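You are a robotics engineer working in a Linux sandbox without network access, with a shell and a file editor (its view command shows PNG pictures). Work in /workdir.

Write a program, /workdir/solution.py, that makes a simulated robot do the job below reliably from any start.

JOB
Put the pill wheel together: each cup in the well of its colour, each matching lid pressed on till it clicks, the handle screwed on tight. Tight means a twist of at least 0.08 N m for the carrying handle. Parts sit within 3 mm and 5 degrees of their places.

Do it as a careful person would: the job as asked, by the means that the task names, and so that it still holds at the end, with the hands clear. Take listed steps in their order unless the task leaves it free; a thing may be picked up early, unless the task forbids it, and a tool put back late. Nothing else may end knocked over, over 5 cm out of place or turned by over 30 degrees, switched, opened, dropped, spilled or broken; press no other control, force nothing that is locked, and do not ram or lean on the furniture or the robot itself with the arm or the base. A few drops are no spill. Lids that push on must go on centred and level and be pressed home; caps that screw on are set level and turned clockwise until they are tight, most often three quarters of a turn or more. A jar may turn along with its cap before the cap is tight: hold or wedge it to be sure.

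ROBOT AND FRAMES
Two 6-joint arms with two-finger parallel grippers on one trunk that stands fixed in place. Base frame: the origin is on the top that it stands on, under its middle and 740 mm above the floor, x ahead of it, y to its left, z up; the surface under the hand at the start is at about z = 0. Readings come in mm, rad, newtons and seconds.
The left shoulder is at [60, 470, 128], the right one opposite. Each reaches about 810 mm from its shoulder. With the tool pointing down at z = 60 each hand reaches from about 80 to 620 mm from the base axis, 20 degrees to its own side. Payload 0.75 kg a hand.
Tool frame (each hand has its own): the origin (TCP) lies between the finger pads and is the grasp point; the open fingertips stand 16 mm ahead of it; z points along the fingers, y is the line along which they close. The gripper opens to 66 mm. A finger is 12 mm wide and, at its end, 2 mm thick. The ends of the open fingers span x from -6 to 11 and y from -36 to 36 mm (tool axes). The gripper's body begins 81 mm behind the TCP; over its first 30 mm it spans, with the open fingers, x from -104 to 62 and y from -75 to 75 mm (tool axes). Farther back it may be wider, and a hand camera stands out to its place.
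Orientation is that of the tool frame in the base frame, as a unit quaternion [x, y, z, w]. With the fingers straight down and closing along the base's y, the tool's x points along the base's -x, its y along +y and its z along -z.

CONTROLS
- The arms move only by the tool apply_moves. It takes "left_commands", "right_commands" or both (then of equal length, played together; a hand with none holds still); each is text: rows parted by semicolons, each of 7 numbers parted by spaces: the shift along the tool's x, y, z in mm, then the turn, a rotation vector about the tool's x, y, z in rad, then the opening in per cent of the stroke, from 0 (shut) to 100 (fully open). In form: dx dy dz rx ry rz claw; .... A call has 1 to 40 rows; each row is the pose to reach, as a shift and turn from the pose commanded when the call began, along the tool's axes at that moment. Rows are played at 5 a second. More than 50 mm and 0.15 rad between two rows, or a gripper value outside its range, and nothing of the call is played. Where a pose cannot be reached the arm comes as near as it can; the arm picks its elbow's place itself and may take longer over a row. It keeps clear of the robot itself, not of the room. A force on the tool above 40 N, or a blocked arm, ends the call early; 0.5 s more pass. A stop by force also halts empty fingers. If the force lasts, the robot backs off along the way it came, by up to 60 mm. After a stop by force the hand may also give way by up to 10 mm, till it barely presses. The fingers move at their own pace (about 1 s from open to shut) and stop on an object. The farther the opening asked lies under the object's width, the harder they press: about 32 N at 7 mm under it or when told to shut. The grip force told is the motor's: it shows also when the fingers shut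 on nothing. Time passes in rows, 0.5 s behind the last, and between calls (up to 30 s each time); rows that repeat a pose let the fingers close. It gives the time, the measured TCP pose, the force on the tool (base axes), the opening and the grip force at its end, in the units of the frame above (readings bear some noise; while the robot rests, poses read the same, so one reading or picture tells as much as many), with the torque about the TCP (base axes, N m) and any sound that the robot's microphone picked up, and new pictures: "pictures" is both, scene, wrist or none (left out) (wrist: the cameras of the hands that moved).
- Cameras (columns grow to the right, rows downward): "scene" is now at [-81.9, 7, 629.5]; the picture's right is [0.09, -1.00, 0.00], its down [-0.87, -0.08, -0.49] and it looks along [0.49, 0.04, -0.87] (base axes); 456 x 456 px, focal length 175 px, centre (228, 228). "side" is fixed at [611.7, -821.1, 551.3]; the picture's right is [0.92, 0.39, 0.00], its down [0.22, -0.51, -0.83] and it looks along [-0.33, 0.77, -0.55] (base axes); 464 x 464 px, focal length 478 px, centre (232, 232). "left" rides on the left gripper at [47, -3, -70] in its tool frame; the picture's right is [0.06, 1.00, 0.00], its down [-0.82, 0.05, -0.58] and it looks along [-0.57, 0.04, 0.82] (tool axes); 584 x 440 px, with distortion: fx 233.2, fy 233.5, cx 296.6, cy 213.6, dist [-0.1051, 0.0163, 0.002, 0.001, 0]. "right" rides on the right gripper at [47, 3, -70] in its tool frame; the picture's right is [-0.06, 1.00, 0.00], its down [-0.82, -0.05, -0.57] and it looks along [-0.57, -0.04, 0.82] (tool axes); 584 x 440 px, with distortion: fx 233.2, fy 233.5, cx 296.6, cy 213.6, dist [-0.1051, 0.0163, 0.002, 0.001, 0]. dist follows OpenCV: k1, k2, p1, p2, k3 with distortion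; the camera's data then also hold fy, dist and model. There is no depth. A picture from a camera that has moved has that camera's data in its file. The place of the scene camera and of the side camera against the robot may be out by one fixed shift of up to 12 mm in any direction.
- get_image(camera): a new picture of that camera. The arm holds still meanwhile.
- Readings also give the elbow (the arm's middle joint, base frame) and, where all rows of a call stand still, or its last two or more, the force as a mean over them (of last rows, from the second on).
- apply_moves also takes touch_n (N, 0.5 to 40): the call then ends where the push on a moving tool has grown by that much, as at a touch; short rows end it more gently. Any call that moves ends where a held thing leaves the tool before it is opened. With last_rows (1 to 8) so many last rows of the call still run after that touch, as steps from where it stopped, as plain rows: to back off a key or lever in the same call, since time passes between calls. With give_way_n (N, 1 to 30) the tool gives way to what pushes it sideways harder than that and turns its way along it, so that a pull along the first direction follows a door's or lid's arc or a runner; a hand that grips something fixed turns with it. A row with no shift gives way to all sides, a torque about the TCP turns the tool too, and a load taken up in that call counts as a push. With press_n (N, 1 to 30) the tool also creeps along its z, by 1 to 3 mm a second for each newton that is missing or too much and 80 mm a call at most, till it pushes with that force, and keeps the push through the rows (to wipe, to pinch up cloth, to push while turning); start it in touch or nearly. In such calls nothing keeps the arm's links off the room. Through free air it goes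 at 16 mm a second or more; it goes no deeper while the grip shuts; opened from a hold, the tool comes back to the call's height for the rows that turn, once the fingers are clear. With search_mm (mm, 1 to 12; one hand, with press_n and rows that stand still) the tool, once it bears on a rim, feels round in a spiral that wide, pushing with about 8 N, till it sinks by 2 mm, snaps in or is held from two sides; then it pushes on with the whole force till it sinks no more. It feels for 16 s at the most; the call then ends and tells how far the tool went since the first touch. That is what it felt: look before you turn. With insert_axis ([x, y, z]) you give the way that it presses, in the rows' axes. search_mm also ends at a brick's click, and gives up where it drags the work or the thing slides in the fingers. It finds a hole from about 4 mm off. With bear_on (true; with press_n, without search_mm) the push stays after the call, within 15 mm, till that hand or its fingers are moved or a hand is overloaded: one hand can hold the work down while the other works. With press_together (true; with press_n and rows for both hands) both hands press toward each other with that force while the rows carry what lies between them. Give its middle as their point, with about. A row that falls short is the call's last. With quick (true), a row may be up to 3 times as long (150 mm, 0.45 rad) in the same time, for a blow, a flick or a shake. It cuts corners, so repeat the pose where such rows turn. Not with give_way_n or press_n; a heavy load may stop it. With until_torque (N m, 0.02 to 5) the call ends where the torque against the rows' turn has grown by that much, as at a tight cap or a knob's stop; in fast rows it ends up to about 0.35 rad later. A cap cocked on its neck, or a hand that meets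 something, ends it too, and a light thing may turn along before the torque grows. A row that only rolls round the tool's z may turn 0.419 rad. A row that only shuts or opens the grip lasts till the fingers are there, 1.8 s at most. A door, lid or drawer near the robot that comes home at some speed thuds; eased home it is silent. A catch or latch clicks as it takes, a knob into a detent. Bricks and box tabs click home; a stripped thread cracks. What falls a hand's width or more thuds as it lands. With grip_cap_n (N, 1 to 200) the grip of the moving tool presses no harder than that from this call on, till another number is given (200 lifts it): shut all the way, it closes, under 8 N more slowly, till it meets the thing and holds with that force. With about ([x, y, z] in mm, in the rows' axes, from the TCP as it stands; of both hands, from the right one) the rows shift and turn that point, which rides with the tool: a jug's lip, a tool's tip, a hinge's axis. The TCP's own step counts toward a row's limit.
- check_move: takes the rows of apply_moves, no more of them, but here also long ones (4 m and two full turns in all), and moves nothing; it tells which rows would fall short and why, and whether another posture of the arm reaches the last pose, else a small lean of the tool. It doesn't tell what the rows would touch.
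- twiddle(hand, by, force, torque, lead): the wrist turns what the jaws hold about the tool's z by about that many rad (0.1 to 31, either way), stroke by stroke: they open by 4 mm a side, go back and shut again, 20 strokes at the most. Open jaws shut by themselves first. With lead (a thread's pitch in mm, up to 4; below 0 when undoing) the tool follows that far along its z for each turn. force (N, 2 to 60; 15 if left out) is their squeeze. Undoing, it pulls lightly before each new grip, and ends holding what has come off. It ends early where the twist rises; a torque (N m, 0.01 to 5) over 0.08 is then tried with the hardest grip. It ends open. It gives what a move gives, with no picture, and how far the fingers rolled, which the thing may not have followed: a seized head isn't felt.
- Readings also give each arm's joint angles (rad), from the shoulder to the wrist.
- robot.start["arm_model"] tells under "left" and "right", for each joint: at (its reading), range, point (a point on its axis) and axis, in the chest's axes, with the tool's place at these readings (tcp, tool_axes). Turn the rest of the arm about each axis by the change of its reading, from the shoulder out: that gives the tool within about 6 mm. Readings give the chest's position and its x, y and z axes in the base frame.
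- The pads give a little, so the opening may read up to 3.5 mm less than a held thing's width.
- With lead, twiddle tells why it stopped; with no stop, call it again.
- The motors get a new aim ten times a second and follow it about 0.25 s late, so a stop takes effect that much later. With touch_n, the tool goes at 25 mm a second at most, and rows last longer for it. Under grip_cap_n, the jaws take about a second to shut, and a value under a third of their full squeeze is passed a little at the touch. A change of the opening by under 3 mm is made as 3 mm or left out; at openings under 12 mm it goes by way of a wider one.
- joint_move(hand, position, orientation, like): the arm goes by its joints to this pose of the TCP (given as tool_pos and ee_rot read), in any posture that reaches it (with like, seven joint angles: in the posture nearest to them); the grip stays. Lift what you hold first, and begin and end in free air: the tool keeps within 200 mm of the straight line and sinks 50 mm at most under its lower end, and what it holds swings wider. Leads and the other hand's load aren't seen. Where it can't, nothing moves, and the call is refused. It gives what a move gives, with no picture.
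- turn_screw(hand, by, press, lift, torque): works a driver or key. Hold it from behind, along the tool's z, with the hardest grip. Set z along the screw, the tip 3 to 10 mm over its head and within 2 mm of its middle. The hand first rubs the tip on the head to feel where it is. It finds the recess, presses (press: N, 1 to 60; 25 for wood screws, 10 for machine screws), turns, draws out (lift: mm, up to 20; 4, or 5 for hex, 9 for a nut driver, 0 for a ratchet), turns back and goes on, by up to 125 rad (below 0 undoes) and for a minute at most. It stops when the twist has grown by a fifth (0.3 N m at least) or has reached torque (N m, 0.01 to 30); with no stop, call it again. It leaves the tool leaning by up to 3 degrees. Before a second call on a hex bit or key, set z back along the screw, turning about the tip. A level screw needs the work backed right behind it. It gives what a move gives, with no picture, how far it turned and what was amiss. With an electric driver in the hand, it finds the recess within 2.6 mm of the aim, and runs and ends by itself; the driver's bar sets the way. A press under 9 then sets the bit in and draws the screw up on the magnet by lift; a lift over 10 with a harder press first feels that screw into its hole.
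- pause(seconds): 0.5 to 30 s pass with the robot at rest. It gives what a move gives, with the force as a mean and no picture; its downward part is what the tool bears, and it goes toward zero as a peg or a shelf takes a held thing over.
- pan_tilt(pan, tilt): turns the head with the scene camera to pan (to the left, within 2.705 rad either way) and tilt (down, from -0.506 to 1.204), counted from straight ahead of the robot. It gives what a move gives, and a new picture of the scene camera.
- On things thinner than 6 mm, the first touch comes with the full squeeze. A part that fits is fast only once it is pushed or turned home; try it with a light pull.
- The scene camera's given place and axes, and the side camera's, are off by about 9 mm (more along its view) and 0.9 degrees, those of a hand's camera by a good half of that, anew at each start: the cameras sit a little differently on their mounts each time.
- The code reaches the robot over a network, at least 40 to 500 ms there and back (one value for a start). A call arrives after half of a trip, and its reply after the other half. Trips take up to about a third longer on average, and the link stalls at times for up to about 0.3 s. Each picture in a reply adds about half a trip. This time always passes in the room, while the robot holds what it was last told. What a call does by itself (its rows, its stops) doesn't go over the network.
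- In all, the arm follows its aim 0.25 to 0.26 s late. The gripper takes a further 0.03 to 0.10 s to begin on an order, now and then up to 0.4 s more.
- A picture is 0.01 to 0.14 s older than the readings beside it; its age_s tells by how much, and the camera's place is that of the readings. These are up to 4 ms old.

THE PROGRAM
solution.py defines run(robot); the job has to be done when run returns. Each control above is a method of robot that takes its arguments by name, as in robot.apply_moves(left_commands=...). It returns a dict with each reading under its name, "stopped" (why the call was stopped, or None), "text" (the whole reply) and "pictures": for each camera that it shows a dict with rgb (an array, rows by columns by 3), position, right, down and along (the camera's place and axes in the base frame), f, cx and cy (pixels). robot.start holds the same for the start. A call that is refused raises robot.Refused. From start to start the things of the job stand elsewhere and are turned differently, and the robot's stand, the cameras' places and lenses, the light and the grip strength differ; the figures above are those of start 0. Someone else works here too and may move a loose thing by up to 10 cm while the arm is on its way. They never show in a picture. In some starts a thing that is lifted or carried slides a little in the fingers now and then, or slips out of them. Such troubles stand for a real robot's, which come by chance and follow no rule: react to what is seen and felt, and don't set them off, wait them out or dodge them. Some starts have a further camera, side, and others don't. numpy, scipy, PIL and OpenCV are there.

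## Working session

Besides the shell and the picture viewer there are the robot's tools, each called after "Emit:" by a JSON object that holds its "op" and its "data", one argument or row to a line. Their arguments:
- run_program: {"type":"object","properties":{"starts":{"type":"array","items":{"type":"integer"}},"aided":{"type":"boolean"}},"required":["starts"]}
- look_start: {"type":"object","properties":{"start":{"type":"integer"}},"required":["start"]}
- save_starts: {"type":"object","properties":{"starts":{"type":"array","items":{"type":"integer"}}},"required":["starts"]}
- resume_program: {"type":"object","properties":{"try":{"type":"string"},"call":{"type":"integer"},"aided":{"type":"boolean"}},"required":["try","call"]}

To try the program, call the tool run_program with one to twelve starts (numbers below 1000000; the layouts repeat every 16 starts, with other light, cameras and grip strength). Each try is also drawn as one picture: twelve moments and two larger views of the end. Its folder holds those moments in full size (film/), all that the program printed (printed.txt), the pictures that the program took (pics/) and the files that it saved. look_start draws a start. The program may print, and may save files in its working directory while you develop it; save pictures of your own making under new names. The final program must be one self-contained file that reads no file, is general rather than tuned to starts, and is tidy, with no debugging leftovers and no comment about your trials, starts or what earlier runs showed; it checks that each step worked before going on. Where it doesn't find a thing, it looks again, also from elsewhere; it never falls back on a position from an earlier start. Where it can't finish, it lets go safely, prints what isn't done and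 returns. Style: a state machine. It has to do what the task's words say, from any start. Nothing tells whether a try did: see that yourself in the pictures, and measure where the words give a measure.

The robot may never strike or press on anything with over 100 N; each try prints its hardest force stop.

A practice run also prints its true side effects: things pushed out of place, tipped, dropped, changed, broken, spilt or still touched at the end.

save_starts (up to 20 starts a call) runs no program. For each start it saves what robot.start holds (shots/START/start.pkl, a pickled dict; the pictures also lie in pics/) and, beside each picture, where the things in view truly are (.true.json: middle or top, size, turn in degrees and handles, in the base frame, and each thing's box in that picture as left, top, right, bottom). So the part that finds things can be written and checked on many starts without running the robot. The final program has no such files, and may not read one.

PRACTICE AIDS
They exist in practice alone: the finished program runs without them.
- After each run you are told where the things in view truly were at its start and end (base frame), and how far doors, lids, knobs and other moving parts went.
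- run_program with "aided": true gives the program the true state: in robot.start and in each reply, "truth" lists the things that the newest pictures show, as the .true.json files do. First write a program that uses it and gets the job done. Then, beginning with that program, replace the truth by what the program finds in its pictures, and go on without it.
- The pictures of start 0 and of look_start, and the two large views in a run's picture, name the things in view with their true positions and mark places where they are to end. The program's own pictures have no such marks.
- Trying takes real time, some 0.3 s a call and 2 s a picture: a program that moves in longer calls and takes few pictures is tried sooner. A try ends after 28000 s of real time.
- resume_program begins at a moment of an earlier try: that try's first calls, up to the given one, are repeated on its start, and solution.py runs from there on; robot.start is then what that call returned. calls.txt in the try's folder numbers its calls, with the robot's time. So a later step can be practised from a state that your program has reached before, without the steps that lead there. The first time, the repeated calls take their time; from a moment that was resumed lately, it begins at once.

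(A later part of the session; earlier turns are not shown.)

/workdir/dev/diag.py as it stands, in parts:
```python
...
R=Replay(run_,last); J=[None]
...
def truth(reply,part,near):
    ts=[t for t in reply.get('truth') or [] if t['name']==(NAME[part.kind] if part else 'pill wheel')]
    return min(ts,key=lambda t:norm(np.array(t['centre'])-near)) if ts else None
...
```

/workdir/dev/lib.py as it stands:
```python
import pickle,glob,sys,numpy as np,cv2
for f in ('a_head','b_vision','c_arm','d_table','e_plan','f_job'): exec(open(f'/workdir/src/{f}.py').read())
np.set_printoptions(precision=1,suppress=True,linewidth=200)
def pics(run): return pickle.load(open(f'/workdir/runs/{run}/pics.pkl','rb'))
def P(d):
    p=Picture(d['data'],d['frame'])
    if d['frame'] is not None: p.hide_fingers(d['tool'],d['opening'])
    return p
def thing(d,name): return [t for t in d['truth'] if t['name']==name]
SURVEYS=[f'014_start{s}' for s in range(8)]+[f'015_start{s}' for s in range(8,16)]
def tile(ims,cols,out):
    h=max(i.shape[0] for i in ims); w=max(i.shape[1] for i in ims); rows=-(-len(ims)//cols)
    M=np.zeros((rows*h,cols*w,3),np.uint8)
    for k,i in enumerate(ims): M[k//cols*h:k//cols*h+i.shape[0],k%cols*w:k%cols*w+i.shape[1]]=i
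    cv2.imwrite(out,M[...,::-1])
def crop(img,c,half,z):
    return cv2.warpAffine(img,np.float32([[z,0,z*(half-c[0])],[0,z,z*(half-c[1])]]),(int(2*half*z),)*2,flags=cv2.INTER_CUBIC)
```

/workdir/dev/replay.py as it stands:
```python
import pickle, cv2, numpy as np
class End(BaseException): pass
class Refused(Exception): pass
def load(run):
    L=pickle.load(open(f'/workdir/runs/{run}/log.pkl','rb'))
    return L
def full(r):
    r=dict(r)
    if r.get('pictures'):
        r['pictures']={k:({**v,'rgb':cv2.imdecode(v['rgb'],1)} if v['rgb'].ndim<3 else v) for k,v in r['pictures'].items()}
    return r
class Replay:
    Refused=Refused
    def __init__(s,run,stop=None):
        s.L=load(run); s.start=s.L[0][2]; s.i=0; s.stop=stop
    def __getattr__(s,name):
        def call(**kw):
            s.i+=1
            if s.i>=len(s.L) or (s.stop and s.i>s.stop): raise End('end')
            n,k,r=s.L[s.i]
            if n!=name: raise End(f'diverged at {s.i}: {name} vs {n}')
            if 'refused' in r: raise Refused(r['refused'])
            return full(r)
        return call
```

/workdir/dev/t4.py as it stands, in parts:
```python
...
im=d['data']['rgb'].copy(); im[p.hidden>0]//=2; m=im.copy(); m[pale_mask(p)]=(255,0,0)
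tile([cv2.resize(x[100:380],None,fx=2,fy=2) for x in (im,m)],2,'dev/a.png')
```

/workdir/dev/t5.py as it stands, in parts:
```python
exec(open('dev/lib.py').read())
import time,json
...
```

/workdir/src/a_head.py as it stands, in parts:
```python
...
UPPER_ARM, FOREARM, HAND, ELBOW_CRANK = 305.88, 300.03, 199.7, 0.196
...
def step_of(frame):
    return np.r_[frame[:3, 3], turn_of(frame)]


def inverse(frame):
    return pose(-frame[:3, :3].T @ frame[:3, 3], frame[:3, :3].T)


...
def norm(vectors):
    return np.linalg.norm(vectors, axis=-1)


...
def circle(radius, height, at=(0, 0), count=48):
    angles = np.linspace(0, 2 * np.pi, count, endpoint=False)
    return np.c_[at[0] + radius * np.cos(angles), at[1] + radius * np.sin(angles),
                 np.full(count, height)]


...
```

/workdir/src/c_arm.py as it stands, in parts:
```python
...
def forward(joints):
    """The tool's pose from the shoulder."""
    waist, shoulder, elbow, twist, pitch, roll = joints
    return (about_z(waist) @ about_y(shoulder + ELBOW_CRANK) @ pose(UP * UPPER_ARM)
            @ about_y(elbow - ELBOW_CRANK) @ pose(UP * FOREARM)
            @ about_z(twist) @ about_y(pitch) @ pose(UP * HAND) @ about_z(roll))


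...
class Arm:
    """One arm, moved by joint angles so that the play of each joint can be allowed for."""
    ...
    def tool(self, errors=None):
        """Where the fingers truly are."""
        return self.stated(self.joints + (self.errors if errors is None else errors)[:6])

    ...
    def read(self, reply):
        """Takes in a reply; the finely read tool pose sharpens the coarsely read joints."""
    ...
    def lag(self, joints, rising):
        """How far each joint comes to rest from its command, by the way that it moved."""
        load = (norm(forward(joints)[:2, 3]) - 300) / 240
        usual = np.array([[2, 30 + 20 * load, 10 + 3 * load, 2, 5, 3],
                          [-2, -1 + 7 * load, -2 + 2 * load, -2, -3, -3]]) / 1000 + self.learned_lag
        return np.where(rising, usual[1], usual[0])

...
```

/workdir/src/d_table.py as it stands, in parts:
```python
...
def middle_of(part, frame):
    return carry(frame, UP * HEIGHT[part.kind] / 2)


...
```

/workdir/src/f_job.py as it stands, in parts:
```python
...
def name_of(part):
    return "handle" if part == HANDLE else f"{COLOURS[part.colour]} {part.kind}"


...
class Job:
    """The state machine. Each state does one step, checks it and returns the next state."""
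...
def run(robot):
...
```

```bash
cd /workdir && cat > dev/slides.py <<'EOF'
"""slides.py RUN...: how the held part truly moves against the (estimated) tool, and loose things that move by themselves"""
import sys,subprocess
if len(sys.argv)>2:
    for r in sys.argv[1:]: subprocess.run([sys.executable,__file__,r])
    sys.exit()
sys.argv+=['99999','99999']
__name__='x'
exec(open('dev/diag.py').read())
print('==',run_)
last={}; ref=[None]
_p2=Arm.play
def play2(self,commands,*a,**k):
    r=_p2(self,commands,*a,**k); j=J[0]; tr=self.reply.get('truth') or []
    if j.held and self is j.arm:
        f=self.tool()@j.grip; t=truth(self.reply,j.part,middle_of(j.part,f))
        if t:
            e=middle_of(j.part,f)-t['centre']; tilt=np.degrees(np.arccos(f[2,2]))
            if ref[0] is not None and (norm(e-ref[0])>4.5 or abs(tilt-t['tilt'])>3.5):
                print(' %d %s est-true %s (was %s) tilt est %.0f true %d %s'%(R.i,name_of(j.part),e,ref[0],tilt,t['tilt'],r or ''))
            ref[0]=e
    else: ref[0]=None
    return r
Arm.play=play2
_m=Job.measure_held
def mh(self,p,anew=False,**k):
    g=self.grip; r=_m(self,p,anew,**k); d=step_of(inverse(g)@self.grip)
    if norm(d[:3])>1.5 or norm(d[3:])>0.035: print(' %d %s regrip%s %s %s'%(R.i,name_of(self.part),' anew'*anew,d[:3],np.degrees(d[3:])))
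    return r
Job.measure_held=mh
try: run(R)
except BaseException as e: print(repr(e))
EOF
(python3 dev/slides.py 017_start1 017_start2 017_start3 > /tmp/s1.txt 2>&1 &  python3 dev/slides.py 017_start4 017_start5 017_start6 > /tmp/s2.txt 2>&1; wait); cat /tmp/s1.txt /tmp/s2.txt | cut -c1-150
```

```text
== 017_start1
 29 red cup est-true [-7.6  2.5 -4.7] (was [-7.5  0.9 -0.4]) tilt est 0 true 0 
 160 red lid est-true [-7.0  1.1 -4.9] (was [-7.0  1.9  0.1]) tilt est 0 true 0 
 200 yellow lid est-true [-7.3  2.0 -0.6] (was [-6.7  1.6 -0.4]) tilt est 0 true 4 
 201 yellow lid est-true [-6.8  1.8 -0.5] (was [-7.3  2.0 -0.6]) tilt est 0 true 5 
 202 yellow lid est-true [-6.5  1.5  0.0] (was [-6.8  1.8 -0.5]) tilt est 0 true 5 
 298 purple lid regrip anew [ 0.1  0.4 -0.5] [ 3.2 -0.7  0.0]
 300 purple lid est-true [-4.9  2.7 -0.3] (was [-4.6  3.5 -0.2]) tilt est 0 true 4 
 308 purple lid est-true [-5.1  2.6 -0.6] (was [-5.4  2.5 -0.7]) tilt est 1 true 8 
 309 purple lid est-true [-4.8  2.9 -0.9] (was [-5.1  2.6 -0.6]) tilt est 0 true 8 
 310 purple lid est-true [-4.5  3.1 -0.6] (was [-4.8  2.9 -0.9]) tilt est 0 true 6 
 327 handle est-true [-6.0  2.6 -4.4] (was [-5.1  2.5  0.2]) tilt est 0 true 0 
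The pill wheel is put together.
== 017_start2
 20 red cup est-true [ 4.1  2.6 -1.3] (was [ 4.6 -2.4 -0.4]) tilt est 0 true 1 
 36 orange cup est-true [ 3.4  2.3 -0.8] (was [ 4.9 -2.1 -0.2]) tilt est 0 true 1 
 52 orange cup regrip [ 0.6 -0.2  1.4] [-0.5 -2.3  0.0]
 75 yellow cup est-true [ 5.0  0.6 -1.4] (was [ 4.5  0.8 -0.6]) tilt est 0 true 5 
 76 yellow cup est-true [ 5.4  1.1 -3.0] (was [ 5.0  0.6 -1.4]) tilt est 0 true 7 
 77 yellow cup est-true [ 4.7  0.4 -2.5] (was [ 5.4  1.1 -3.0]) tilt est 0 true 7 
 78 yellow cup est-true [ 5.0  0.5 -1.8] (was [ 4.7  0.4 -2.5]) tilt est 0 true 7 
 79 yellow cup est-true [ 5.2  0.7 -2.1] (was [ 5.0  0.5 -1.8]) tilt est 0 true 7 
 80 yellow cup est-true [ 4.3  1.0 -2.2] (was [ 5.2  0.7 -2.1]) tilt est 0 true 7 
 81 yellow cup est-true [ 5.1  1.0 -2.9] (was [ 4.3  1.0 -2.2]) tilt est 0 true 10 
 82 yellow cup est-true [ 5.3  1.1 -3.9] (was [ 5.1  1.0 -2.9]) tilt est 0 true 13 
 83 yellow cup est-true [ 4.7  0.3 -4.1] (was [ 5.3  1.1 -3.9]) tilt est 0 true 13 
 84 yellow cup est-true [ 5.4  1.2 -4.0] (was [ 4.7  0.3 -4.1]) tilt est 0 true 13 
 84 yellow cup regrip [-0.2  0.4  3.2] [-4.4 -4.3  0.0]
 85 yellow cup est-true [2.7 2.6 0.1] (was [ 5.4  1.2 -4.0]) tilt est 0 true 7 
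 86 yellow cup est-true [ 2.9  2.0 -0.4] (was [2.7 2.6 0.1]) tilt est 0 true 7 
 87 yellow cup est-true [ 2.9  2.2 -0.6] (was [ 2.9  2.0 -0.4]) tilt est 0 true 7 
 88 yellow cup est-true [ 3.1  1.9 -1.4] (was [ 2.9  2.2 -0.6]) tilt est 0 true 14 
 89 yellow cup est-true [ 2.6  2.2 -1.7] (was [ 3.1  1.9 -1.4]) tilt est 0 true 14 
 90 yellow cup est-true [ 3.4  2.4 -1.9] (was [ 2.6  2.2 -1.7]) tilt est 0 true 14 
 90 yellow cup regrip [ 0.0  0.3 -0.2] [-1.8 -1.7 -0.0]
 91 yellow cup est-true [ 1.7  2.8 -1.6] (was [ 3.4  2.4 -1.9]) tilt est 0 true 11 
 92 yellow cup est-true [ 2.1  3.3 -0.8] (was [ 1.7  2.8 -1.6]) tilt est 0 true 11 
 93 yellow cup est-true [ 1.8  3.0 -1.8] (was [ 2.1  3.3 -0.8]) tilt est 0 true 11 
 94 yellow cup est-true [ 1.8  3.3 -1.5] (was [ 1.8  3.0 -1.8]) tilt est 0 true 11 
 95 yellow cup est-true [ 1.8  2.5 -2.6] (was [ 1.8  3.3 -1.5]) tilt est 0 true 16 
 96 yellow cup est-true [ 2.0  3.3 -3.2] (was [ 1.8  2.5 -2.6]) tilt est 0 true 15 
 97 yellow cup est-true [ 2.7  3.2 -2.8] (was [ 2.0  3.3 -3.2]) tilt est 1 true 15 
 98 yellow cup est-true [ 3.0 -0.1 -2.7] (was [ 2.7  3.2 -2.8]) tilt est 0 true 15 
 99 yellow cup est-true [ 1.4  0.6 -1.4] (was [ 3.0 -0.1 -2.7]) tilt est 0 true 14 
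 100 yellow cup est-true [ 1.4  1.4 -1.3] (was [ 1.4  0.6 -1.4]) tilt est 0 true 14 
 101 yellow cup est-true [ 1.4  1.4 -0.5] (was [ 1.4  1.4 -1.3]) tilt est 0 true 14 
 102 yellow cup est-true [ 1.1  1.3 -1.4] (was [ 1.4  1.4 -0.5]) tilt est 1 true 8 
 160 blue cup regrip [ 1.3 -1.1 -0.5] [-0.9 -2.1 -0.0]
 185 purple cup est-true [ 4.4  1.8 -6.2] (was [ 6.8  1.3 -1.5]) tilt est 1 true 0 
 220 orange lid est-true [ 6.3  0.6 -0.7] (was [ 2.8 -2.0  0.7]) tilt est 0 true 0 
 245 orange lid est-true [ 5.4  0.7 30.7] (was [ 4.4  0.4 -0.6]) tilt est 1 true 0 
 275 yellow lid est-true [ 5.4 -0.4 -5.4] (was [ 4.5 -0.7  0.1]) tilt est 0 true 0 
Not done: orange lid
== 017_start3
 137 purple cup regrip anew [ 0.3 -0.8  0.1] [-3.3 -1.4  0.1]
 153 red lid regrip anew [ 0.3 -0.1 -0.7] [ 1.4 -2.9 -0.0]
 174 orange lid regrip anew [ 0.2  0.9 -1.5] [ 5.9 -1.9 -0.0]
 175 orange lid regrip anew [-0.3 -0.8  1.1] [-4.0  1.1  0.0]
 176 orange lid est-true [-0.2  1.2 -0.4] (was [ 4.0  1.7 -2.8]) tilt est 0 true 3 
 182 orange lid est-true [ 0.3  1.1 -0.7] (was [ 0.1  1.4 -0.8]) tilt est 0 true 4 
 184 orange lid est-true [ 0.1  1.3 -0.5] (was [-0.4  1.3 -1.0]) tilt est 0 true 4 
 185 orange lid est-true [ 0.1  1.1 -1.4] (was [ 0.1  1.3 -0.5]) tilt est 0 true 4 
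 186 orange lid est-true [-0.2  0.7 -1.1] (was [ 0.1  1.1 -1.4]) tilt est 0 true 4 
 187 orange lid est-true [-0.2  1.3 -0.9] (was [-0.2  0.7 -1.1]) tilt est 0 true 4 
 188 orange lid est-true [-0.1  1.1 -0.6] (was [-0.2  1.3 -0.9]) tilt est 0 true 4 
 229 green lid regrip anew [ 0.3  0.0 -0.5] [-0.3 -2.7 -0.0]
 231 green lid est-true [-0.4  0.5 -1.6] (was [ 4.0 -0.3 -2.3]) tilt est 0 true 2 
 326 blue lid est-true [ 0.2  0.5 -0.6] (was [-0.3  0.3 -1.1]) tilt est 0 true 5 
 327 blue lid est-true [ 0.2  0.5 -0.8] (was [ 0.2  0.5 -0.6]) tilt est 0 true 5 
 328 blue lid est-true [-0.5  0.9 -0.7] (was [ 0.2  0.5 -0.8]) tilt est 0 true 5 
 329 blue lid est-true [ 0.0  0.6 -1.3] (was [-0.5  0.9 -0.7]) tilt est 0 true 5 
 329 blue lid regrip [-0.2 -0.6  0.9] [-2.3  0.5 -0.0]
 379 handle regrip anew [-1.5  0.6  0.2] [ 0.6  1.2 -0.0]
The pill wheel is put together.
== 017_start4
 45 red cup regrip [ 1.0 -0.7  0.8] [-2.2 -2.4  0.0]
 264 orange lid est-true [4.3 0.2 0.0] (was [ 4.7 -0.1 -0.2]) tilt est 0 true 5 
 265 orange lid est-true [4.2 0.5 0.4] (was [4.3 0.2 0.0]) tilt est 0 true 5 
 266 orange lid est-true [3.2 2.1 0.4] (was [4.2 0.5 0.4]) tilt est 0 true 5 
 266 orange lid regrip [ 0.3 -0.7 -0.3] [-4.3 -1.1  0.0]
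 296 yellow lid regrip anew [ 0.1 -0.1 -0.2] [-0.0 -2.6  0.0]
 319 green lid est-true [ 4.1 -1.1 -0.4] (was [-0.4 -0.2 -0.2]) tilt est 0 true 1 
 332 green lid est-true [ 2.4 -2.6 -5.7] (was [ 3.4 -1.0  0.1]) tilt est 1 true 0 
 357 blue lid regrip anew [ 0.1  0.3 -0.2] [ 3.2 -0.8  0.0]
 367 blue lid est-true [ 2.1 -0.2 -1.5] (was [ 3.0 -0.3 -0.6]) tilt est 0 true 4 
 377 purple lid regrip anew [ 0.0  0.1 -0.1] [ 0.5 -2.1 -0.0]
 412 handle regrip anew [-1.3  1.1  0.0] [ 0.8  1.0 -0.1]
 435 handle regrip anew [ 0.2  0.1 -2.7] [-1.0  1.0  0.0]
 437 handle regrip [-0.3 -0.3  3.3] [ 0.6 -0.7  0.0]
 493 handle est-true [ 0.9 -2.9 -6.8] (was [ 3.1  0.2 -1.0]) tilt est 2 true 0 
The pill wheel is put together.
== 017_start5
 20 red cup est-true [-0.4  1.3 -0.6] (was [-6.3  5.7 -1.9]) tilt est 0 true 1 
 100 blue cup est-true [-0.5  4.2 -0.6] (was [-8.9  2.9 -2.4]) tilt est 0 true 0 
 117 purple cup est-true [-1.3  3.7 -1.5] (was [-6.6  6.2 -1.3]) tilt est 0 true 0 
 117 purple cup regrip [ 2.2 -1.6 -1.2] [-2.7 -2.8 -0.0]
 118 purple cup est-true [-0.4  2.4 -2.1] (was [-1.3  3.7 -1.5]) tilt est 0 true 4 
 119 purple cup est-true [-0.0  3.0 -2.5] (was [-0.4  2.4 -2.1]) tilt est 0 true 4 
 120 purple cup est-true [ 0.1  3.0 -2.5] (was [-0.0  3.0 -2.5]) tilt est 0 true 4 
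 121 purple cup est-true [-0.5  3.0 -2.6] (was [ 0.1  3.0 -2.5]) tilt est 0 true 4 
 122 purple cup est-true [-0.2  3.0 -2.9] (was [-0.5  3.0 -2.6]) tilt est 0 true 4 
 123 purple cup est-true [ 0.0  3.3 -2.4] (was [-0.2  3.0 -2.9]) tilt est 0 true 4 
 124 purple cup est-true [-0.2  3.0 -2.5] (was [ 0.0  3.3 -2.4]) tilt est 0 true 4 
 153 orange lid est-true [-2.6  3.0  0.2] (was [2.6 4.2 0.4]) tilt est 0 true 0 
 182 yellow lid est-true [-3.1  5.2  0.2] (was [ 4.2  2.4 -0.1]) tilt est 0 true 0 
 226 green lid est-true [-1.1  5.8 -0.6] (was [-1.3  6.0 -0.2]) tilt est 0 true 4 
 227 green lid est-true [-1.2  6.2 -0.2] (was [-1.1  5.8 -0.6]) tilt est 1 true 5 
 228 green lid est-true [-1.5  5.8 -0.3] (was [-1.2  6.2 -0.2]) tilt est 0 true 4 
 248 teal lid est-true [-0.3  5.1 -0.1] (was [5.8 5.0 0.4]) tilt est 0 true 0 
 326 handle regrip [-0.9  1.3 -1.0] [ 0.5  0.3 -0.0]
 334 handle regrip [-1.4  1.8  1.0] [ 2.0  1.5 -0.0]
The pill wheel is put together.
== 017_start6
 36 orange cup est-true [ 0.9 -1.2 -1.6] (was [ 4.8  2.0 -1.1]) tilt est 0 true 1 
 152 red lid regrip [-0.0  0.1  0.1] [ 2.6  0.2 -0.0]
 207 yellow lid est-true [-1.6 -1.0 -6.9] (was [-0.8 -1.5 -1.1]) tilt est 0 true 0 
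 249 green lid est-true [ 2.5 -0.8 -1.7] (was [-2.0 -0.4 -1.0]) tilt est 1 true 0 
 270 green lid est-true [-0.9 -2.9 -4.9] (was [-0.2 -0.2 -0.7]) tilt est 0 true 0 
 276 teal lid regrip anew [ 0.3  0.2 -0.2] [ 1.1 -1.9 -0.0]
 283 teal lid est-true [-0.8 -1.1 -1.8] (was [-0.9 -1.0 -0.9]) tilt est 1 true 7 
 284 teal lid est-true [-0.9 -1.2 -1.1] (was [-0.8 -1.1 -1.8]) tilt est 1 true 6 
 285 teal lid est-true [-1.2 -0.6 -1.7] (was [-0.9 -1.2 -1.1]) tilt est 1 true 6 
 351 handle est-true [ 0.3 -1.3 -5.2] (was [-1.2 -0.7 -0.3]) tilt est 0 true 0 
The pill wheel is put together.
```

```bash
cd /workdir && cat > dev/d.sh <<'EOF'
#!/bin/bash
python3 dev/diag.py "$@" 2>&1 | sed -e 's/tool //; s/TRUE mid-seat/T/; s/est-true/e/; s/ W \[.*\] [-0-9.]* / /; s/  */ /g; s/\[ /[/g' | cut -c1-190
EOF
chmod +x dev/d.sh; dev/d.sh 017_start2 66 80; echo; dev/d.sh 017_start2 219 234; echo;  dev/d.sh 017_start6 216 230
```

```text
 66 l n 4 [281.4 399.6 35.7] F [-0.2 -0.9 0.6] op 35.0 
 fit part r2 sup 0.98 n 60 step [-0.0 0.0 -0.0] [0.0 0.0 -0.0]
 fit part r4 sup 1.00 n 61 step [-0.1 0.1 -0.0] [-0.1 -0.2 0.0]
 fit part r24 sup 1.00 n 61 step [-0.1 0.1 -0.0] [-0.1 -0.2 0.0]
== lift yellow cup
 67 l n 6 [281.8 399.6 103.7] F [1.3 -0.1 -3.4] op 35.0 off [-0.1 -0.9 66.4] tilt [-0.4 0.0] T [3.9 239.8 60.0] e [5.7 -0.3 -2.1] tt 0 
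 fit part r2 sup 1.00 n 61 step [0.0 -0.0 -0.0] [-0.0 -0.0 0.0]
 fit part r4 sup 1.00 n 61 step [0.0 0.0 -0.1] [0.1 0.0 0.0]
 fit part r24 sup 1.00 n 61 step [0.0 0.0 -0.1] [0.1 0.1 0.0]
== deliver yellow cup
 68 l n11 [280.8 160.0 106.6] F [-1.5 3.0 -0.6] op 35.0 off [4.2 -2.7 60.8] tilt [0.1 0.0] T [3.9 -1.2 62.0] e [3.9 0.2 -1.2] tt 0 
 fit part r2 sup 0.91 n 20 step [-0.0 0.0 -0.0] [-0.0 -0.0 -0.0]
 fit wheel r12 sup 0.92 n 454 step [-0.1 1.0 -0.2] [-0.0 -0.1 -0.0]
== insert yellow cup
 69 l n 3 [278.4 162.3 94.1] F [0.8 -0.5 1.8] op 35.0 off [0.8 0.9 48.5] tilt [0.2 -0.3] T [-0.1 0.8 49.0] e [5.4 0.7 -0.7] tt 1 
 70 l n 6 [277.4 161.6 66.8] F [-0.4 -1.1 1.0] op 35.0 off [-0.2 -0.1 21.2] tilt [0.2 -0.1] T [-1.1 -0.2 22.0] e [5.5 0.8 -1.0] tt 1 
 fit part r2 sup 1.00 n 7 step [-0.0 0.0 -0.0] [-0.0 -0.0 0.0]
 fit wheel r12 sup 0.86 n 477 step [-0.3 -0.1 -0.3] [-0.0 -0.0 -0.2]
 71 l n 3 [276.5 162.9 62.1] F [0.9 -0.6 1.6] op 35.0 off [-1.2 0.6 16.5] tilt [0.2 -0.1] T [-1.1 0.8 17.0] e [4.5 1.2 -0.7] tt 1 
 72 l n 3 [276.4 162.6 60.9] F [-1.2 1.4 1.0] op 35.0 off [-1.3 0.3 15.4] tilt [0.3 -0.2] T [-1.1 0.8 16.0] e [4.5 0.9 -0.9] tt 1 
 73 l n 3 [278.4 162.4 60.4] F [0.7 0.8 0.8] op 35.0 off [1.0 0.0 14.8] tilt [-0.1 -0.1] T [0.9 0.8 15.0] e [4.6 0.7 -0.4] tt 0 
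 74 l n 4 [278.4 161.5 55.2] F [-0.2 -0.1 4.4] op 35.0 off [0.9 -0.9 9.6] tilt [-0.1 0.1] T [0.9 -0.2 10.0] e [4.5 0.8 -0.6] tt 0 
 75 l n 5 [276.9 162.4 52.4] F [-2.1 4.2 9.2] op 35.4 off [-0.8 -0.0 6.8] tilt [0.2 -0.1] T [-1.1 0.8 8.0] e [5.0 0.6 -1.4] tt 5 
 76 l n 5 [277.4 161.9 72.8] F [0.0 -0.8 -2.0] op 35.0 off [-0.4 -0.5 27.3] tilt [0.3 -0.2] T [-1.1 -0.2 30.0] e [5.4 1.1 -3.0] tt 7 
 77 l n 3 [278.5 162.3 69.3] F [3.3 -3.8 -0.4] op 35.0 off [1.1 -0.4 23.7] tilt [-0.2 0.2] T [0.9 0.8 26.0] e [4.7 0.4 -2.5] tt 7 
 fit part r2 sup 0.12 n 1 step [-0.0 0.0 -0.0] [-0.0 -0.0 0.0]
 fit part r4 sup 0.89 n 8 step [-0.5 0.5 -0.3] [0.0 0.0 -0.0]
 fit part r24 sup 1.00 n 11 step [0.0 0.1 1.8] [-3.1 -3.0 0.0]
 fit wheel r12 sup 0.90 n 501 step [-0.3 0.2 -0.1] [0.1 -0.0 -0.1]
 78 l n 4 [277.8 163.2 64.0] F [0.7 -0.2 1.3] op 35.0 off [0.5 0.9 18.4] tilt [-0.1 -0.1] T [-0.1 1.8 20.0] e [5.0 0.5 -1.8] tt 7 
 79 l n 3 [278.1 162.4 60.7] F [0.0 -0.4 0.5] op 35.0 off [0.7 0.1 15.1] tilt [0.0 -0.0] T [-0.1 0.8 17.0] e [5.2 0.7 -2.1] tt 7 
 80 l n 4 [277.2 161.8 54.6] F [0.3 -0.3 0.9] op 35.0 off [-0.2 -0.7 9.0] tilt [0.1 0.2] T [-0.1 -0.2 11.0] e [4.3 1.0 -2.2] tt 7 
End('end')

219 r n 6 [504.9 -222.0 88.0] F [1.0 -0.6 -2.2] op 41.1 off [-2.2 1.4 66.7] tilt [0.3 0.1] T [291.5 -379.3 28.5] e [2.8 -2.0 0.7] tt 0 
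 fit part r2 sup 1.00 n 58 step [0.0 -0.0 0.0] [0.0 0.0 -0.0]
 fit part r4 sup 1.00 n 58 step [0.0 -0.2 -0.1] [-0.1 -0.0 -0.0]
 fit part r24 sup 1.00 n 58 step [0.0 -0.2 -0.1] [-0.1 -0.0 -0.0]
== deliver orange lid
220 r n29 [204.8 138.2 90.7] F [-0.4 -6.1 -1.1] op 41.1 off [-9.9 -14.2 31.8] tilt [0.1 -0.1] T [-10.5 -14.3 32.5] e [6.3 0.6 -0.7] tt 0 
 fit part r2 sup 1.00 n 28 step [-0.0 0.0 -0.0] [0.0 0.0 -0.0]
 fit wheel r12 sup 0.91 n 320 step [-0.4 0.3 -0.2] [-0.2 0.2 -0.1]
== insert orange lid
221 r n 4 [214.8 150.5 83.2] F [-1.5 -6.6 -0.4] op 41.1 off [0.6 -1.6 24.5] tilt [-0.1 0.3] T [0.5 -2.3 24.5] e [5.3 0.8 -0.2] tt 0 
222 r n 3 [214.9 152.7 78.6] F [0.4 1.1 1.0] op 41.1 off [0.6 0.7 19.9] tilt [-0.0 -0.1] T [0.5 -0.3 20.5] e [5.4 1.1 -0.8] tt 0 
 fit part r2 sup 1.00 n 25 step [-0.0 0.0 -0.0] [0.0 0.0 -0.0]
 fit wheel r12 sup 0.80 n 271 step [-0.1 -0.1 -0.3] [-0.3 0.2 0.0]
223 r n 4 [215.6 152.0 72.5] F [0.2 2.7 1.9] op 41.1 off [1.7 0.0 13.8] tilt [-0.3 -0.4] T [1.5 -0.3 14.5] e [5.2 0.4 -0.9] tt 0 
224 r n 3 [214.8 151.5 71.2] F [-0.1 2.3 1.8] op 41.1 off [0.8 -0.5 12.5] tilt [-0.1 -0.2] T [0.5 -1.3 12.5] e [5.2 1.0 -0.2] tt 0 
225 r n 3 [214.7 151.5 71.2] F [0.3 -0.2 0.8] op 41.1 off [0.7 -0.5 12.5] tilt [-0.1 -0.2] T [0.5 -1.3 12.5] e [5.1 1.0 -0.2] tt 0 
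226 r n 5 [213.3 152.2 65.7] F [0.1 -1.6 2.1] op 41.1 off [-0.6 0.4 7.0] tilt [-0.1 -0.5] T [-0.5 -0.3 7.5] e [4.8 0.8 -0.6] tt 0 
227 r n 4 [214.0 152.2 64.4] F [0.3 1.7 2.0] op 41.1 off [0.1 0.3 5.7] tilt [-0.3 -0.4] T [-0.5 -0.3 5.5] e [5.6 0.7 0.1] tt 0 
228 r n 5 [212.2 151.2 85.2] F [-0.8 1.3 -2.4] op 41.1 off [-1.8 -0.6 26.5] tilt [-0.1 -0.6] T [-1.5 -1.3 26.5] e [4.7 0.8 -0.2] tt 1 
229 r n 3 [213.1 155.7 83.9] F [-0.4 -5.7 -0.3] op 41.1 off [-0.8 4.1 25.3] tilt [-0.6 -1.5] T [-0.5 3.7 25.5] e [4.6 0.4 -0.4] tt 1 
 fit part r2 sup 1.00 n 31 step [-0.0 0.0 -0.0] [0.0 0.0 -0.0]
 fit wheel r12 sup 0.84 n 259 step [0.0 -0.1 -0.3] [-0.2 0.2 -0.0]
230 r n 6 [212.8 151.2 73.9] F [-1.4 1.4 1.7] op 41.1 off [-1.0 -0.7 15.3] tilt [-0.1 -0.3] T [-1.5 -1.3 15.5] e [5.3 0.7 -0.4] tt 0 
231 r n 3 [213.6 150.4 72.1] F [-1.2 -4.8 0.5] op 41.1 off [-0.3 -1.6 13.4] tilt [-0.0 -0.0] T [-0.5 -2.3 13.5] e [5.0 0.8 -0.3] tt 0 
232 r n 3 [213.8 149.5 69.8] F [-0.4 -6.7 -0.1] op 41.1 off [-0.0 -2.7 11.1] tilt [-0.1 0.4] T [-0.5 -3.3 11.5] e [5.3 0.8 -0.6] tt 0 
233 r n 4 [215.8 154.1 70.4] F [-0.2 -1.2 1.8] op 41.1 off [2.2 2.4 11.9] tilt [-0.7 -0.7] T [1.5 1.7 12.5] e [5.4 0.7 -0.9] tt 1 
234 r n 4 [215.2 151.5 85.1] F [-1.0 1.2 -1.7] op 41.1 off [1.6 -0.3 26.6] tilt [-0.5 -0.7] T [1.5 -1.3 26.5] e [4.8 1.0 -0.2] tt 1 
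End('end')

216 r n59 [269.6 29.4 86.9] F [-0.8 -4.4 -0.6] op 41.5 off [-11.6 -0.7 28.4] tilt [0.1 -0.1] T [-11.3 -0.9 29.5] e [-1.3 -0.5 -1.1] tt 2 
 fit part r2 sup 1.00 n 18 step [-0.0 -0.0 0.0] [-0.0 0.0 -0.0]
 fit wheel r12 sup 0.88 n 429 step [0.5 -0.1 0.5] [0.1 -0.3 0.0]
== insert green lid
217 r n 3 [281.8 30.1 82.4] F [-0.6 -2.6 0.4] op 41.5 off [0.4 -0.1 23.9] tilt [-0.0 0.0] T [0.7 0.1 24.5] e [-1.0 -0.8 -0.5] tt 2 
218 r n 3 [282.2 29.9 78.5] F [0.5 1.4 1.0] op 41.5 off [0.8 -0.1 20.0] tilt [0.0 -0.3] T [0.7 0.1 20.5] e [-0.6 -0.8 -0.4] tt 2 
 fit part r2 sup 1.00 n 22 step [0.0 0.0 -0.0] [-0.0 0.0 0.0]
 fit wheel r12 sup 0.91 n 410 step [0.1 -0.0 0.1] [0.0 -0.2 0.2]
219 r n 4 [282.2 30.0 74.2] F [0.6 0.8 1.8] op 41.5 off [0.7 0.1 15.9] tilt [-0.0 -0.4] T [0.7 0.1 16.5] e [-0.6 -0.8 -0.7] tt 2 
220 r n 6 [282.1 29.9 66.4] F [1.0 1.5 2.5] op 41.5 off [0.5 0.0 8.1] tilt [-0.0 -0.5] T [0.7 0.1 8.5] e [-0.7 -0.9 -0.5] tt 2 
221 r n 4 [281.3 30.2 65.1] F [0.0 -0.4 2.8] op 41.5 off [-0.2 0.4 6.8] tilt [-0.0 -0.5] T [-0.3 0.1 7.5] e [-0.5 -0.5 -0.8] tt 2 
222 r n 5 [280.3 28.0 81.0] F [-1.2 -0.7 -2.9] op 41.5 off [-1.3 -2.1 22.7] tilt [0.1 0.1] T [-1.3 -1.9 23.5] e [-0.6 -0.9 -0.9] tt 2 
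223 r n 3 [280.8 31.6 79.5] F [-1.5 -5.0 0.6] op 41.5 off [-0.7 1.7 21.2] tilt [0.0 -0.4] T [-0.3 2.1 22.5] e [-1.0 -1.2 -1.4] tt 2 
 fit part r2 sup 1.00 n 22 step [-0.0 -0.0 -0.0] [0.0 -0.0 0.0]
 fit wheel r12 sup 0.91 n 408 step [0.1 -0.1 0.1] [0.0 -0.2 0.1]
224 r n 5 [280.4 30.5 73.3] F [0.7 0.8 1.9] op 41.5 off [-1.4 0.6 15.0] tilt [0.2 -0.4] T [-1.3 0.1 15.5] e [-0.4 -0.2 -0.7] tt 2 
225 r n 3 [280.9 30.3 73.1] F [0.3 -0.7 0.5] op 41.5 off [-0.8 0.4 14.9] tilt [0.1 -0.5] T [-0.3 0.1 15.5] e [-0.9 -0.5 -0.8] tt 2 
226 r n 3 [281.7 29.1 71.9] F [0.0 -2.2 0.5] op 41.5 off [-0.1 -1.0 13.6] tilt [0.2 -0.1] T [0.7 -0.9 14.5] e [-1.2 -0.8 -1.1] tt 2 
227 r n 5 [281.9 30.4 66.4] F [-0.5 0.6 0.5] op 41.5 off [0.1 0.4 8.1] tilt [0.1 -0.3] T [0.7 0.1 9.5] e [-1.0 -0.4 -1.5] tt 2 
228 r n 4 [282.1 30.9 65.2] F [0.0 0.7 3.5] op 41.2 off [0.4 1.0 7.0] tilt [-0.0 -0.5] T [0.7 1.1 7.5] e [-0.7 -0.9 -0.7] tt 0 
229 r n 5 [282.6 28.8 82.1] F [0.5 -0.5 -3.0] op 41.2 off [0.9 -1.4 23.8] tilt [-0.1 -0.0] T [0.7 -0.9 24.5] e [-0.2 -1.1 -0.8] tt 1 
230 r n 3 [280.9 30.1 77.5] F [0.3 -0.1 0.5] op 41.2 off [-1.0 0.1 19.2] tilt [0.4 -0.3] T [-0.3 0.1 19.5] e [-1.0 -0.7 -0.4] tt 0 
 fit part r2 sup 1.00 n 17 step [-0.0 -0.0 0.0] [-0.0 0.0 -0.0]
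 fit wheel r12 sup 0.91 n 414 step [0.4 0.2 0.1] [0.1 -0.2 0.1]
End('end')
```

```bash
cd /workdir && dev/d.sh 017_start4 19 34; echo; dev/d.sh 017_start3 266 277; echo; dev/d.sh 017_start4 245 258
```

```text
 19 l n 6 [286.9 287.8 105.7] F [0.4 0.0 -2.5] op 35.0 off [-1.2 1.4 66.5] tilt [-0.1 0.6] T [86.7 321.2 59.0] e [6.7 -2.4 0.4] tt 0 
 fit part r2 sup 1.00 n 75 step [0.0 -0.0 -0.0] [-0.0 -0.0 0.0]
 fit part r4 sup 1.00 n 75 step [0.0 -0.0 -0.1] [0.1 0.2 -0.0]
 fit part r24 sup 1.00 n 75 step [-0.0 -0.0 -0.1] [0.1 0.2 -0.0]
== deliver red cup
 20 l n15 [195.4 -31.3 106.5] F [-2.3 6.9 -0.7] op 35.0 off [-0.7 -0.0 60.2] tilt [-0.0 -0.2] T [-0.3 1.2 61.0] e [3.9 -0.4 -0.8] tt 1 
 fit part r2 sup 1.00 n 41 step [0.0 -0.0 -0.0] [-0.0 -0.0 0.0]
 fit wheel r12 sup 0.91 n 534 step [1.9 2.0 -0.2] [0.1 -0.7 -0.2]
== insert red cup
 21 l n 3 [193.8 -33.0 96.6] F [0.0 -1.2 2.5] op 35.0 off [0.9 -0.8 49.7] tilt [0.1 0.1] T [0.7 -0.8 51.0] e [1.2 -0.2 -0.8] tt 0 
 22 l n 7 [193.7 -32.0 67.2] F [0.3 -1.1 1.4] op 35.0 off [0.8 0.2 20.4] tilt [0.0 -0.0] T [-0.3 0.2 22.0] e [2.1 -0.2 -1.1] tt 0 
 fit part r2 sup 1.00 n 11 step [-0.0 0.0 -0.0] [-0.0 -0.0 0.0]
 fit wheel r12 sup 0.92 n 633 step [0.0 0.2 0.0] [-0.0 -0.1 -0.0]
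 23 l n 3 [193.3 -32.4 64.4] F [-0.5 -1.7 1.5] op 35.0 off [0.3 -0.4 18.0] tilt [0.1 0.4] T [-0.3 0.2 19.0] e [1.8 -0.8 -0.9] tt 0 
 24 l n 6 [193.5 -32.5 57.5] F [0.0 -0.9 1.1] op 35.0 off [0.4 -0.3 11.0] tilt [0.1 0.2] T [-0.3 0.2 12.0] e [1.9 -0.7 -0.9] tt 0 
 25 l n 5 [193.2 -32.2 53.9] F [-1.5 4.6 8.5] op 35.0 off [0.0 -0.1 7.4] tilt [0.2 0.2] T [-0.3 0.2 9.0] e [1.6 -0.5 -1.4] tt 2 
 26 l n 5 [193.2 -32.0 73.2] F [0.2 0.5 -2.0] op 35.0 off [0.1 0.2 26.7] tilt [0.1 0.1] T [-0.3 0.2 28.0] e [1.7 -0.3 -1.2] tt 2 
 27 l n 3 [193.1 -31.7 69.1] F [0.7 -1.7 2.2] op 35.0 off [0.1 0.7 22.7] tilt [-0.1 -0.1] T [-0.3 1.2 24.0] e [1.6 -0.9 -1.2] tt 2 
 fit part r2 sup 1.00 n 11 step [-0.0 0.0 -0.0] [-0.0 -0.0 -0.0]
 fit wheel r12 sup 0.93 n 638 step [0.0 -0.1 0.1] [-0.0 -0.1 -0.1]
 28 l n 4 [193.3 -32.4 65.2] F [0.1 -0.4 0.8] op 35.0 off [0.2 -0.3 18.7] tilt [-0.1 -0.1] T [-0.3 0.2 20.0] e [1.8 -0.6 -1.1] tt 2 
 29 l n 6 [192.9 -32.9 57.4] F [-0.1 0.1 1.4] op 35.0 off [-0.2 -1.0 10.9] tilt [-0.0 0.2] T [-0.3 -0.8 12.0] e [1.3 -0.2 -1.0] tt 2 
 30 l n 5 [193.0 -32.8 54.3] F [0.4 1.8 8.8] op 35.0 off [-0.1 -1.0 7.9] tilt [0.1 0.4] T [-0.3 -0.8 10.0] e [1.4 -0.1 -2.0] tt 3 
 31 l n 5 [192.7 -32.4 73.1] F [0.4 -0.7 -3.7] op 35.0 off [-0.6 -0.5 26.6] tilt [0.3 0.2] T [-0.3 0.2 28.0] e [1.1 -0.7 -1.3] tt 3 
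 32 l n 3 [194.1 -32.4 68.3] F [-0.4 0.9 1.3] op 35.0 off [1.1 -0.4 21.8] tilt [-0.1 0.1] T [0.7 0.2 23.0] e [1.6 -0.6 -1.1] tt 3 
 fit part r2 sup 0.91 n 10 step [-0.0 0.0 -0.0] [-0.0 -0.0 -0.0]
 fit wheel r12 sup 0.92 n 629 step [-0.2 0.1 0.3] [0.0 -0.1 -0.0]
 33 l n 3 [193.9 -32.8 64.9] F [-1.0 1.4 0.6] op 35.0 off [0.5 -0.6 18.3] tilt [-0.0 0.3] T [0.7 -0.8 20.0] e [1.4 -0.1 -1.4] tt 3 
 34 l n 6 [193.9 -32.5 57.8] F [0.0 -1.2 1.4] op 35.0 off [0.5 -0.2 11.2] tilt [-0.0 0.2] T [-0.3 0.2 13.0] e [2.4 -0.7 -1.5] tt 3 
End('end')

266 r n11 [324.0 -14.1 91.3] F [-3.0 -4.8 -1.8] op 41.4 off [-0.2 1.3 32.9] tilt [-0.0 -0.3] T [-1.2 0.8 33.5] e [-0.4 1.2 -0.6] tt 1 
 fit part r2 sup 1.00 n 27 step [-0.0 0.0 -0.0] [0.0 0.0 -0.0]
 fit wheel r12 sup 0.84 n 282 step [-0.3 0.0 -0.2] [0.1 -0.1 0.1]
== insert teal lid
267 r n 3 [324.0 -14.3 81.1] F [-1.4 -2.3 -0.4] op 41.4 off [-0.4 0.5 23.0] tilt [0.1 0.0] T [-1.2 0.8 23.5] e [-0.4 0.8 -0.7] tt 1 
268 r n 3 [323.5 -14.7 77.0] F [1.9 1.4 2.0] op 41.4 off [-0.8 0.2 18.9] tilt [0.1 -0.0] T [-1.2 0.8 19.5] e [-0.9 0.5 -0.9] tt 1 
 fit part r2 sup 1.00 n 23 step [-0.0 0.0 -0.0] [0.0 0.0 -0.0]
 fit wheel r12 sup 0.78 n 233 step [-0.3 -0.1 -0.2] [0.1 -0.2 0.1]
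269 r n 4 [325.6 -14.5 73.0] F [0.9 1.5 1.1] op 41.4 off [1.4 0.3 15.0] tilt [-0.4 -0.1] T [0.8 0.8 15.5] e [-0.7 0.7 -0.8] tt 1 
270 r n 3 [324.6 -14.5 71.9] F [-0.9 -2.4 -0.5] op 41.4 off [0.3 0.2 13.9] tilt [-0.2 0.0] T [-0.2 0.8 14.5] e [-0.8 0.7 -0.9] tt 1 
271 r n 5 [324.2 -13.8 67.5] F [0.3 2.1 2.0] op 41.4 off [-0.2 1.0 9.5] tilt [-0.1 -0.1] T [-0.2 0.8 10.5] e [-1.2 1.4 -1.3] tt 1 
272 r n 5 [324.1 -14.3 80.2] F [-0.3 -0.8 -2.5] op 41.4 off [-0.3 0.3 22.2] tilt [0.2 0.3] T [-1.2 0.8 22.5] e [-0.3 0.8 -0.6] tt 1 
273 r n 3 [325.2 -14.3 79.2] F [4.3 5.9 0.5] op 41.4 off [0.9 0.5 21.2] tilt [-0.3 -0.0] T [-0.2 0.8 21.5] e [-0.1 0.9 -0.6] tt 1 
 fit part r2 sup 1.00 n 22 step [-0.0 0.0 -0.0] [0.0 0.0 -0.0]
 fit wheel r12 sup 0.76 n 226 step [-0.2 0.2 -0.2] [0.1 -0.2 0.2]
274 r n 5 [324.2 -14.5 75.2] F [1.2 1.1 0.9] op 41.4 off [-0.2 0.4 17.1] tilt [-0.1 -0.1] T [-0.2 0.8 17.5] e [-1.1 0.7 -0.7] tt 1 
275 r n 6 [324.1 -14.7 67.1] F [0.9 1.2 1.9] op 41.4 off [-0.3 0.2 9.1] tilt [-0.2 -0.1] T [-1.2 -0.2 9.5] e [-0.3 1.5 -0.7] tt 1 
276 r n 5 [324.9 -15.2 79.2] F [0.5 -0.8 -2.2] op 41.4 off [0.4 -0.4 21.2] tilt [0.1 0.3] T [-0.2 -0.2 21.5] e [-0.5 0.9 -0.6] tt 1 
277 r n 3 [324.7 -15.5 77.7] F [4.3 6.5 -0.1] op 41.4 off [0.2 -0.7 19.7] tilt [0.0 0.2] T [-0.2 -0.2 20.5] e [-0.7 0.6 -1.1] tt 1 
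 fit part r2 sup 1.00 n 24 step [-0.0 0.0 -0.0] [0.0 0.0 -0.0]
 fit wheel r12 sup 0.76 n 233 step [-0.2 0.1 -0.2] [0.1 -0.2 0.1]
End('end')

245 r n23 [226.8 22.3 88.4] F [-2.4 -6.4 -0.5] op 41.0 off [-0.0 1.1 29.5] tilt [-0.1 0.1] T [-0.5 1.0 29.5] e [4.1 0.1 -0.0] tt 0 
 fit part r2 sup 1.00 n 20 step [0.0 -0.0 -0.0] [-0.0 -0.0 -0.0]
 fit wheel r12 sup 0.78 n 328 step [-0.3 -0.9 0.2] [0.0 0.2 -0.4]
== insert orange lid
246 r n 3 [227.4 22.3 83.5] F [0.9 2.4 1.6] op 41.0 off [-0.2 0.2 24.5] tilt [-0.2 -0.1] T [0.5 1.0 24.5] e [3.7 0.2 0.0] tt 0 
247 r n 3 [229.0 21.9 78.6] F [1.1 1.7 1.8] op 41.0 off [1.3 -0.2 19.6] tilt [-0.1 -0.3] T [1.5 1.0 19.5] e [4.2 -0.2 0.1] tt 0 
 fit part r2 sup 1.00 n 19 step [0.0 -0.0 -0.0] [-0.0 -0.0 -0.0]
 fit wheel r12 sup 0.76 n 312 step [-0.2 -0.7 0.3] [-0.0 0.2 -0.3]
248 r n 4 [227.9 22.7 76.7] F [0.2 1.2 1.5] op 41.0 off [0.2 0.7 17.6] tilt [-0.1 -0.2] T [0.5 2.0 17.5] e [4.2 -0.3 0.2] tt 0 
249 r n 7 [227.5 22.6 67.7] F [0.3 1.6 1.1] op 41.0 off [-0.1 0.6 8.6] tilt [-0.3 -0.3] T [0.5 2.0 8.5] e [3.8 -0.4 0.2] tt 0 
250 r n 5 [227.1 22.4 82.3] F [-0.5 -0.5 -1.3] op 41.0 off [-0.5 0.2 23.1] tilt [-0.3 0.0] T [-0.5 1.0 23.5] e [4.4 0.3 -0.2] tt 0 
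251 r n 3 [228.9 22.4 81.6] F [1.7 4.7 -0.5] op 41.0 off [1.3 0.3 22.4] tilt [-0.2 -0.2] T [1.5 1.0 22.5] e [4.2 0.4 0.1] tt 0 
 fit part r2 sup 1.00 n 18 step [0.0 -0.0 -0.0] [-0.0 -0.0 -0.0]
 fit wheel r12 sup 0.76 n 312 step [-0.1 -0.4 0.3] [0.0 0.1 -0.3]
252 r n 5 [227.5 22.8 76.3] F [0.4 1.7 2.0] op 41.0 off [-0.2 0.9 17.2] tilt [-0.2 -0.3] T [0.5 2.0 17.5] e [3.8 -0.3 -0.2] tt 0 
253 r n 4 [227.2 21.9 72.2] F [-1.1 -2.3 0.2] op 41.0 off [-0.5 -0.2 13.2] tilt [0.0 0.3] T [-0.5 1.0 13.5] e [4.4 -0.3 -0.2] tt 1 
254 r n 5 [227.0 22.3 67.9] F [0.1 -0.4 1.4] op 41.0 off [-0.7 0.1 8.8] tilt [0.0 0.3] T [-0.5 1.0 8.5] e [4.3 0.1 0.4] tt 1 
255 r n 5 [227.1 21.4 81.7] F [-0.3 -0.4 -2.2] op 41.0 off [-0.6 -0.8 22.6] tilt [-0.0 0.3] T [-0.5 0.0 22.5] e [4.3 0.2 0.2] tt 1 
256 r n 3 [227.4 21.9 79.5] F [1.9 7.3 0.1] op 41.0 off [-0.2 -0.1 20.4] tilt [-0.2 -0.2] T [-0.5 1.0 20.5] e [4.7 -0.2 0.0] tt 0 
 fit part r2 sup 1.00 n 17 step [0.0 -0.0 -0.0] [-0.0 -0.0 -0.0]
 fit wheel r12 sup 0.76 n 316 step [-0.3 -0.3 0.2] [0.0 0.1 -0.2]
257 r n 4 [227.8 22.4 76.8] F [-0.2 1.1 1.5] op 41.0 off [-0.0 0.4 17.8] tilt [-0.3 -0.2] T [0.5 1.0 17.5] e [4.1 0.3 0.3] tt 0 
258 r n 7 [227.9 22.4 68.1] F [-0.6 1.3 1.5] op 41.0 off [0.0 0.5 9.0] tilt [-0.2 -0.3] T [0.5 1.0 8.5] e [4.2 0.3 0.6] tt 0 
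End('end')
```

```bash
cd /workdir && cat > dev/lagdata.py <<'EOF'
import sys,subprocess,pickle
if len(sys.argv)>2:
    for r in sys.argv[1:]: subprocess.run([sys.executable,__file__,r])
    sys.exit()
sys.argv+=['99999','99999']
__name__='x'
exec(open('dev/diag.py').read())
D=[]
_g=Arm.go
def go(self,*goals,pace=40.0,look=False,free=True):
    j0,a0=self.joints.copy(),self.aim.copy()
    _g(self,*goals,pace=pace,look=look,free=free)
    D.append(dict(i=R.i,arm=self.name,j0=j0,a0=a0,prev=goals[-2] if len(goals)>1 else j0,goal=goals[-1],j=self.joints.copy(),a=self.aim.copy(),pace=pace,free=free,held=J[0].held,F=self.force))
Arm.go=go
try: run(R)
except BaseException as e: print(repr(e))
pickle.dump(D,open(f'runs/{run_}/lag.pkl','wb'))
EOF
(python3 dev/lagdata.py 017_start1 017_start2 017_start3 016_start0 & python3 dev/lagdata.py 017_start4 017_start5 017_start6; wait) >/dev/null
cat > dev/lag1.py <<'EOF'
exec(open('dev/lib.py').read())
runs=['016_start0']+[f'017_start{s}' for s in range(1,7)]
W,H=520,300; img=np.full((2*H,3*W,3),255,np.uint8)
def reach(q):
    T=forward(q); w=T[:3,3]-HAND*T[:3,2]; e=UPPER_ARM*np.sin(q[1]+ELBOW_CRANK)
    return e,norm(w[:2]),norm(T[:2,3]),T
cols=[(0,0,255),(0,160,0),(255,0,0),(0,160,200),(200,0,200),(160,160,0),(0,0,0)]
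for k,r in enumerate(runs):
    for d in pickle.load(open(f'runs/{r}/lag.pkl','rb')):
        if not d['free']: continue
        e,w,t,T=reach(d['j']); mv=d['j']-d['prev']; lag=(d['j']-d['a'])*1e3
        xs=[t/700,w/700,(w-e)/400,(np.sin(d['j'][3])*np.sin(d['j'][4])+1)/2,(t-w+100)/300,t/700]
        for j in range(6):
            if abs(mv[j])<0.004: continue
            sc=[12,2.3,6,12,12,12][j]; y0=[150,220,200,150,150,150][j]
            p=(int(j%3*W+xs[j]*W),int(j//3*H+np.clip(y0-lag[j]*sc,0,H-1)))
            if d['pace']<16: cv2.circle(img,p,2,cols[k],-1 if mv[j]>0 else 1)
            else: cv2.circle(img,p,0,(150,150,150),-1)
for j in range(6):
    sc=[12,2.3,6,12,12,12][j]; y0=[150,220,200,150,150,150][j]
    for v in ([-5,0,5] if sc==12 else [0,20,40,60] if j==1 else [0,10,20]):
        y=int(j//3*H+y0-v*sc); cv2.line(img,(j%3*W,y),(j%3*W+W-10,y),(200,200,200)); cv2.putText(img,str(v),(j%3*W,y),0,0.4,(0,0,0))
cv2.imwrite('dev/a.png',img)
EOF
python3 dev/lag1.py
```

```text
(no output)
```

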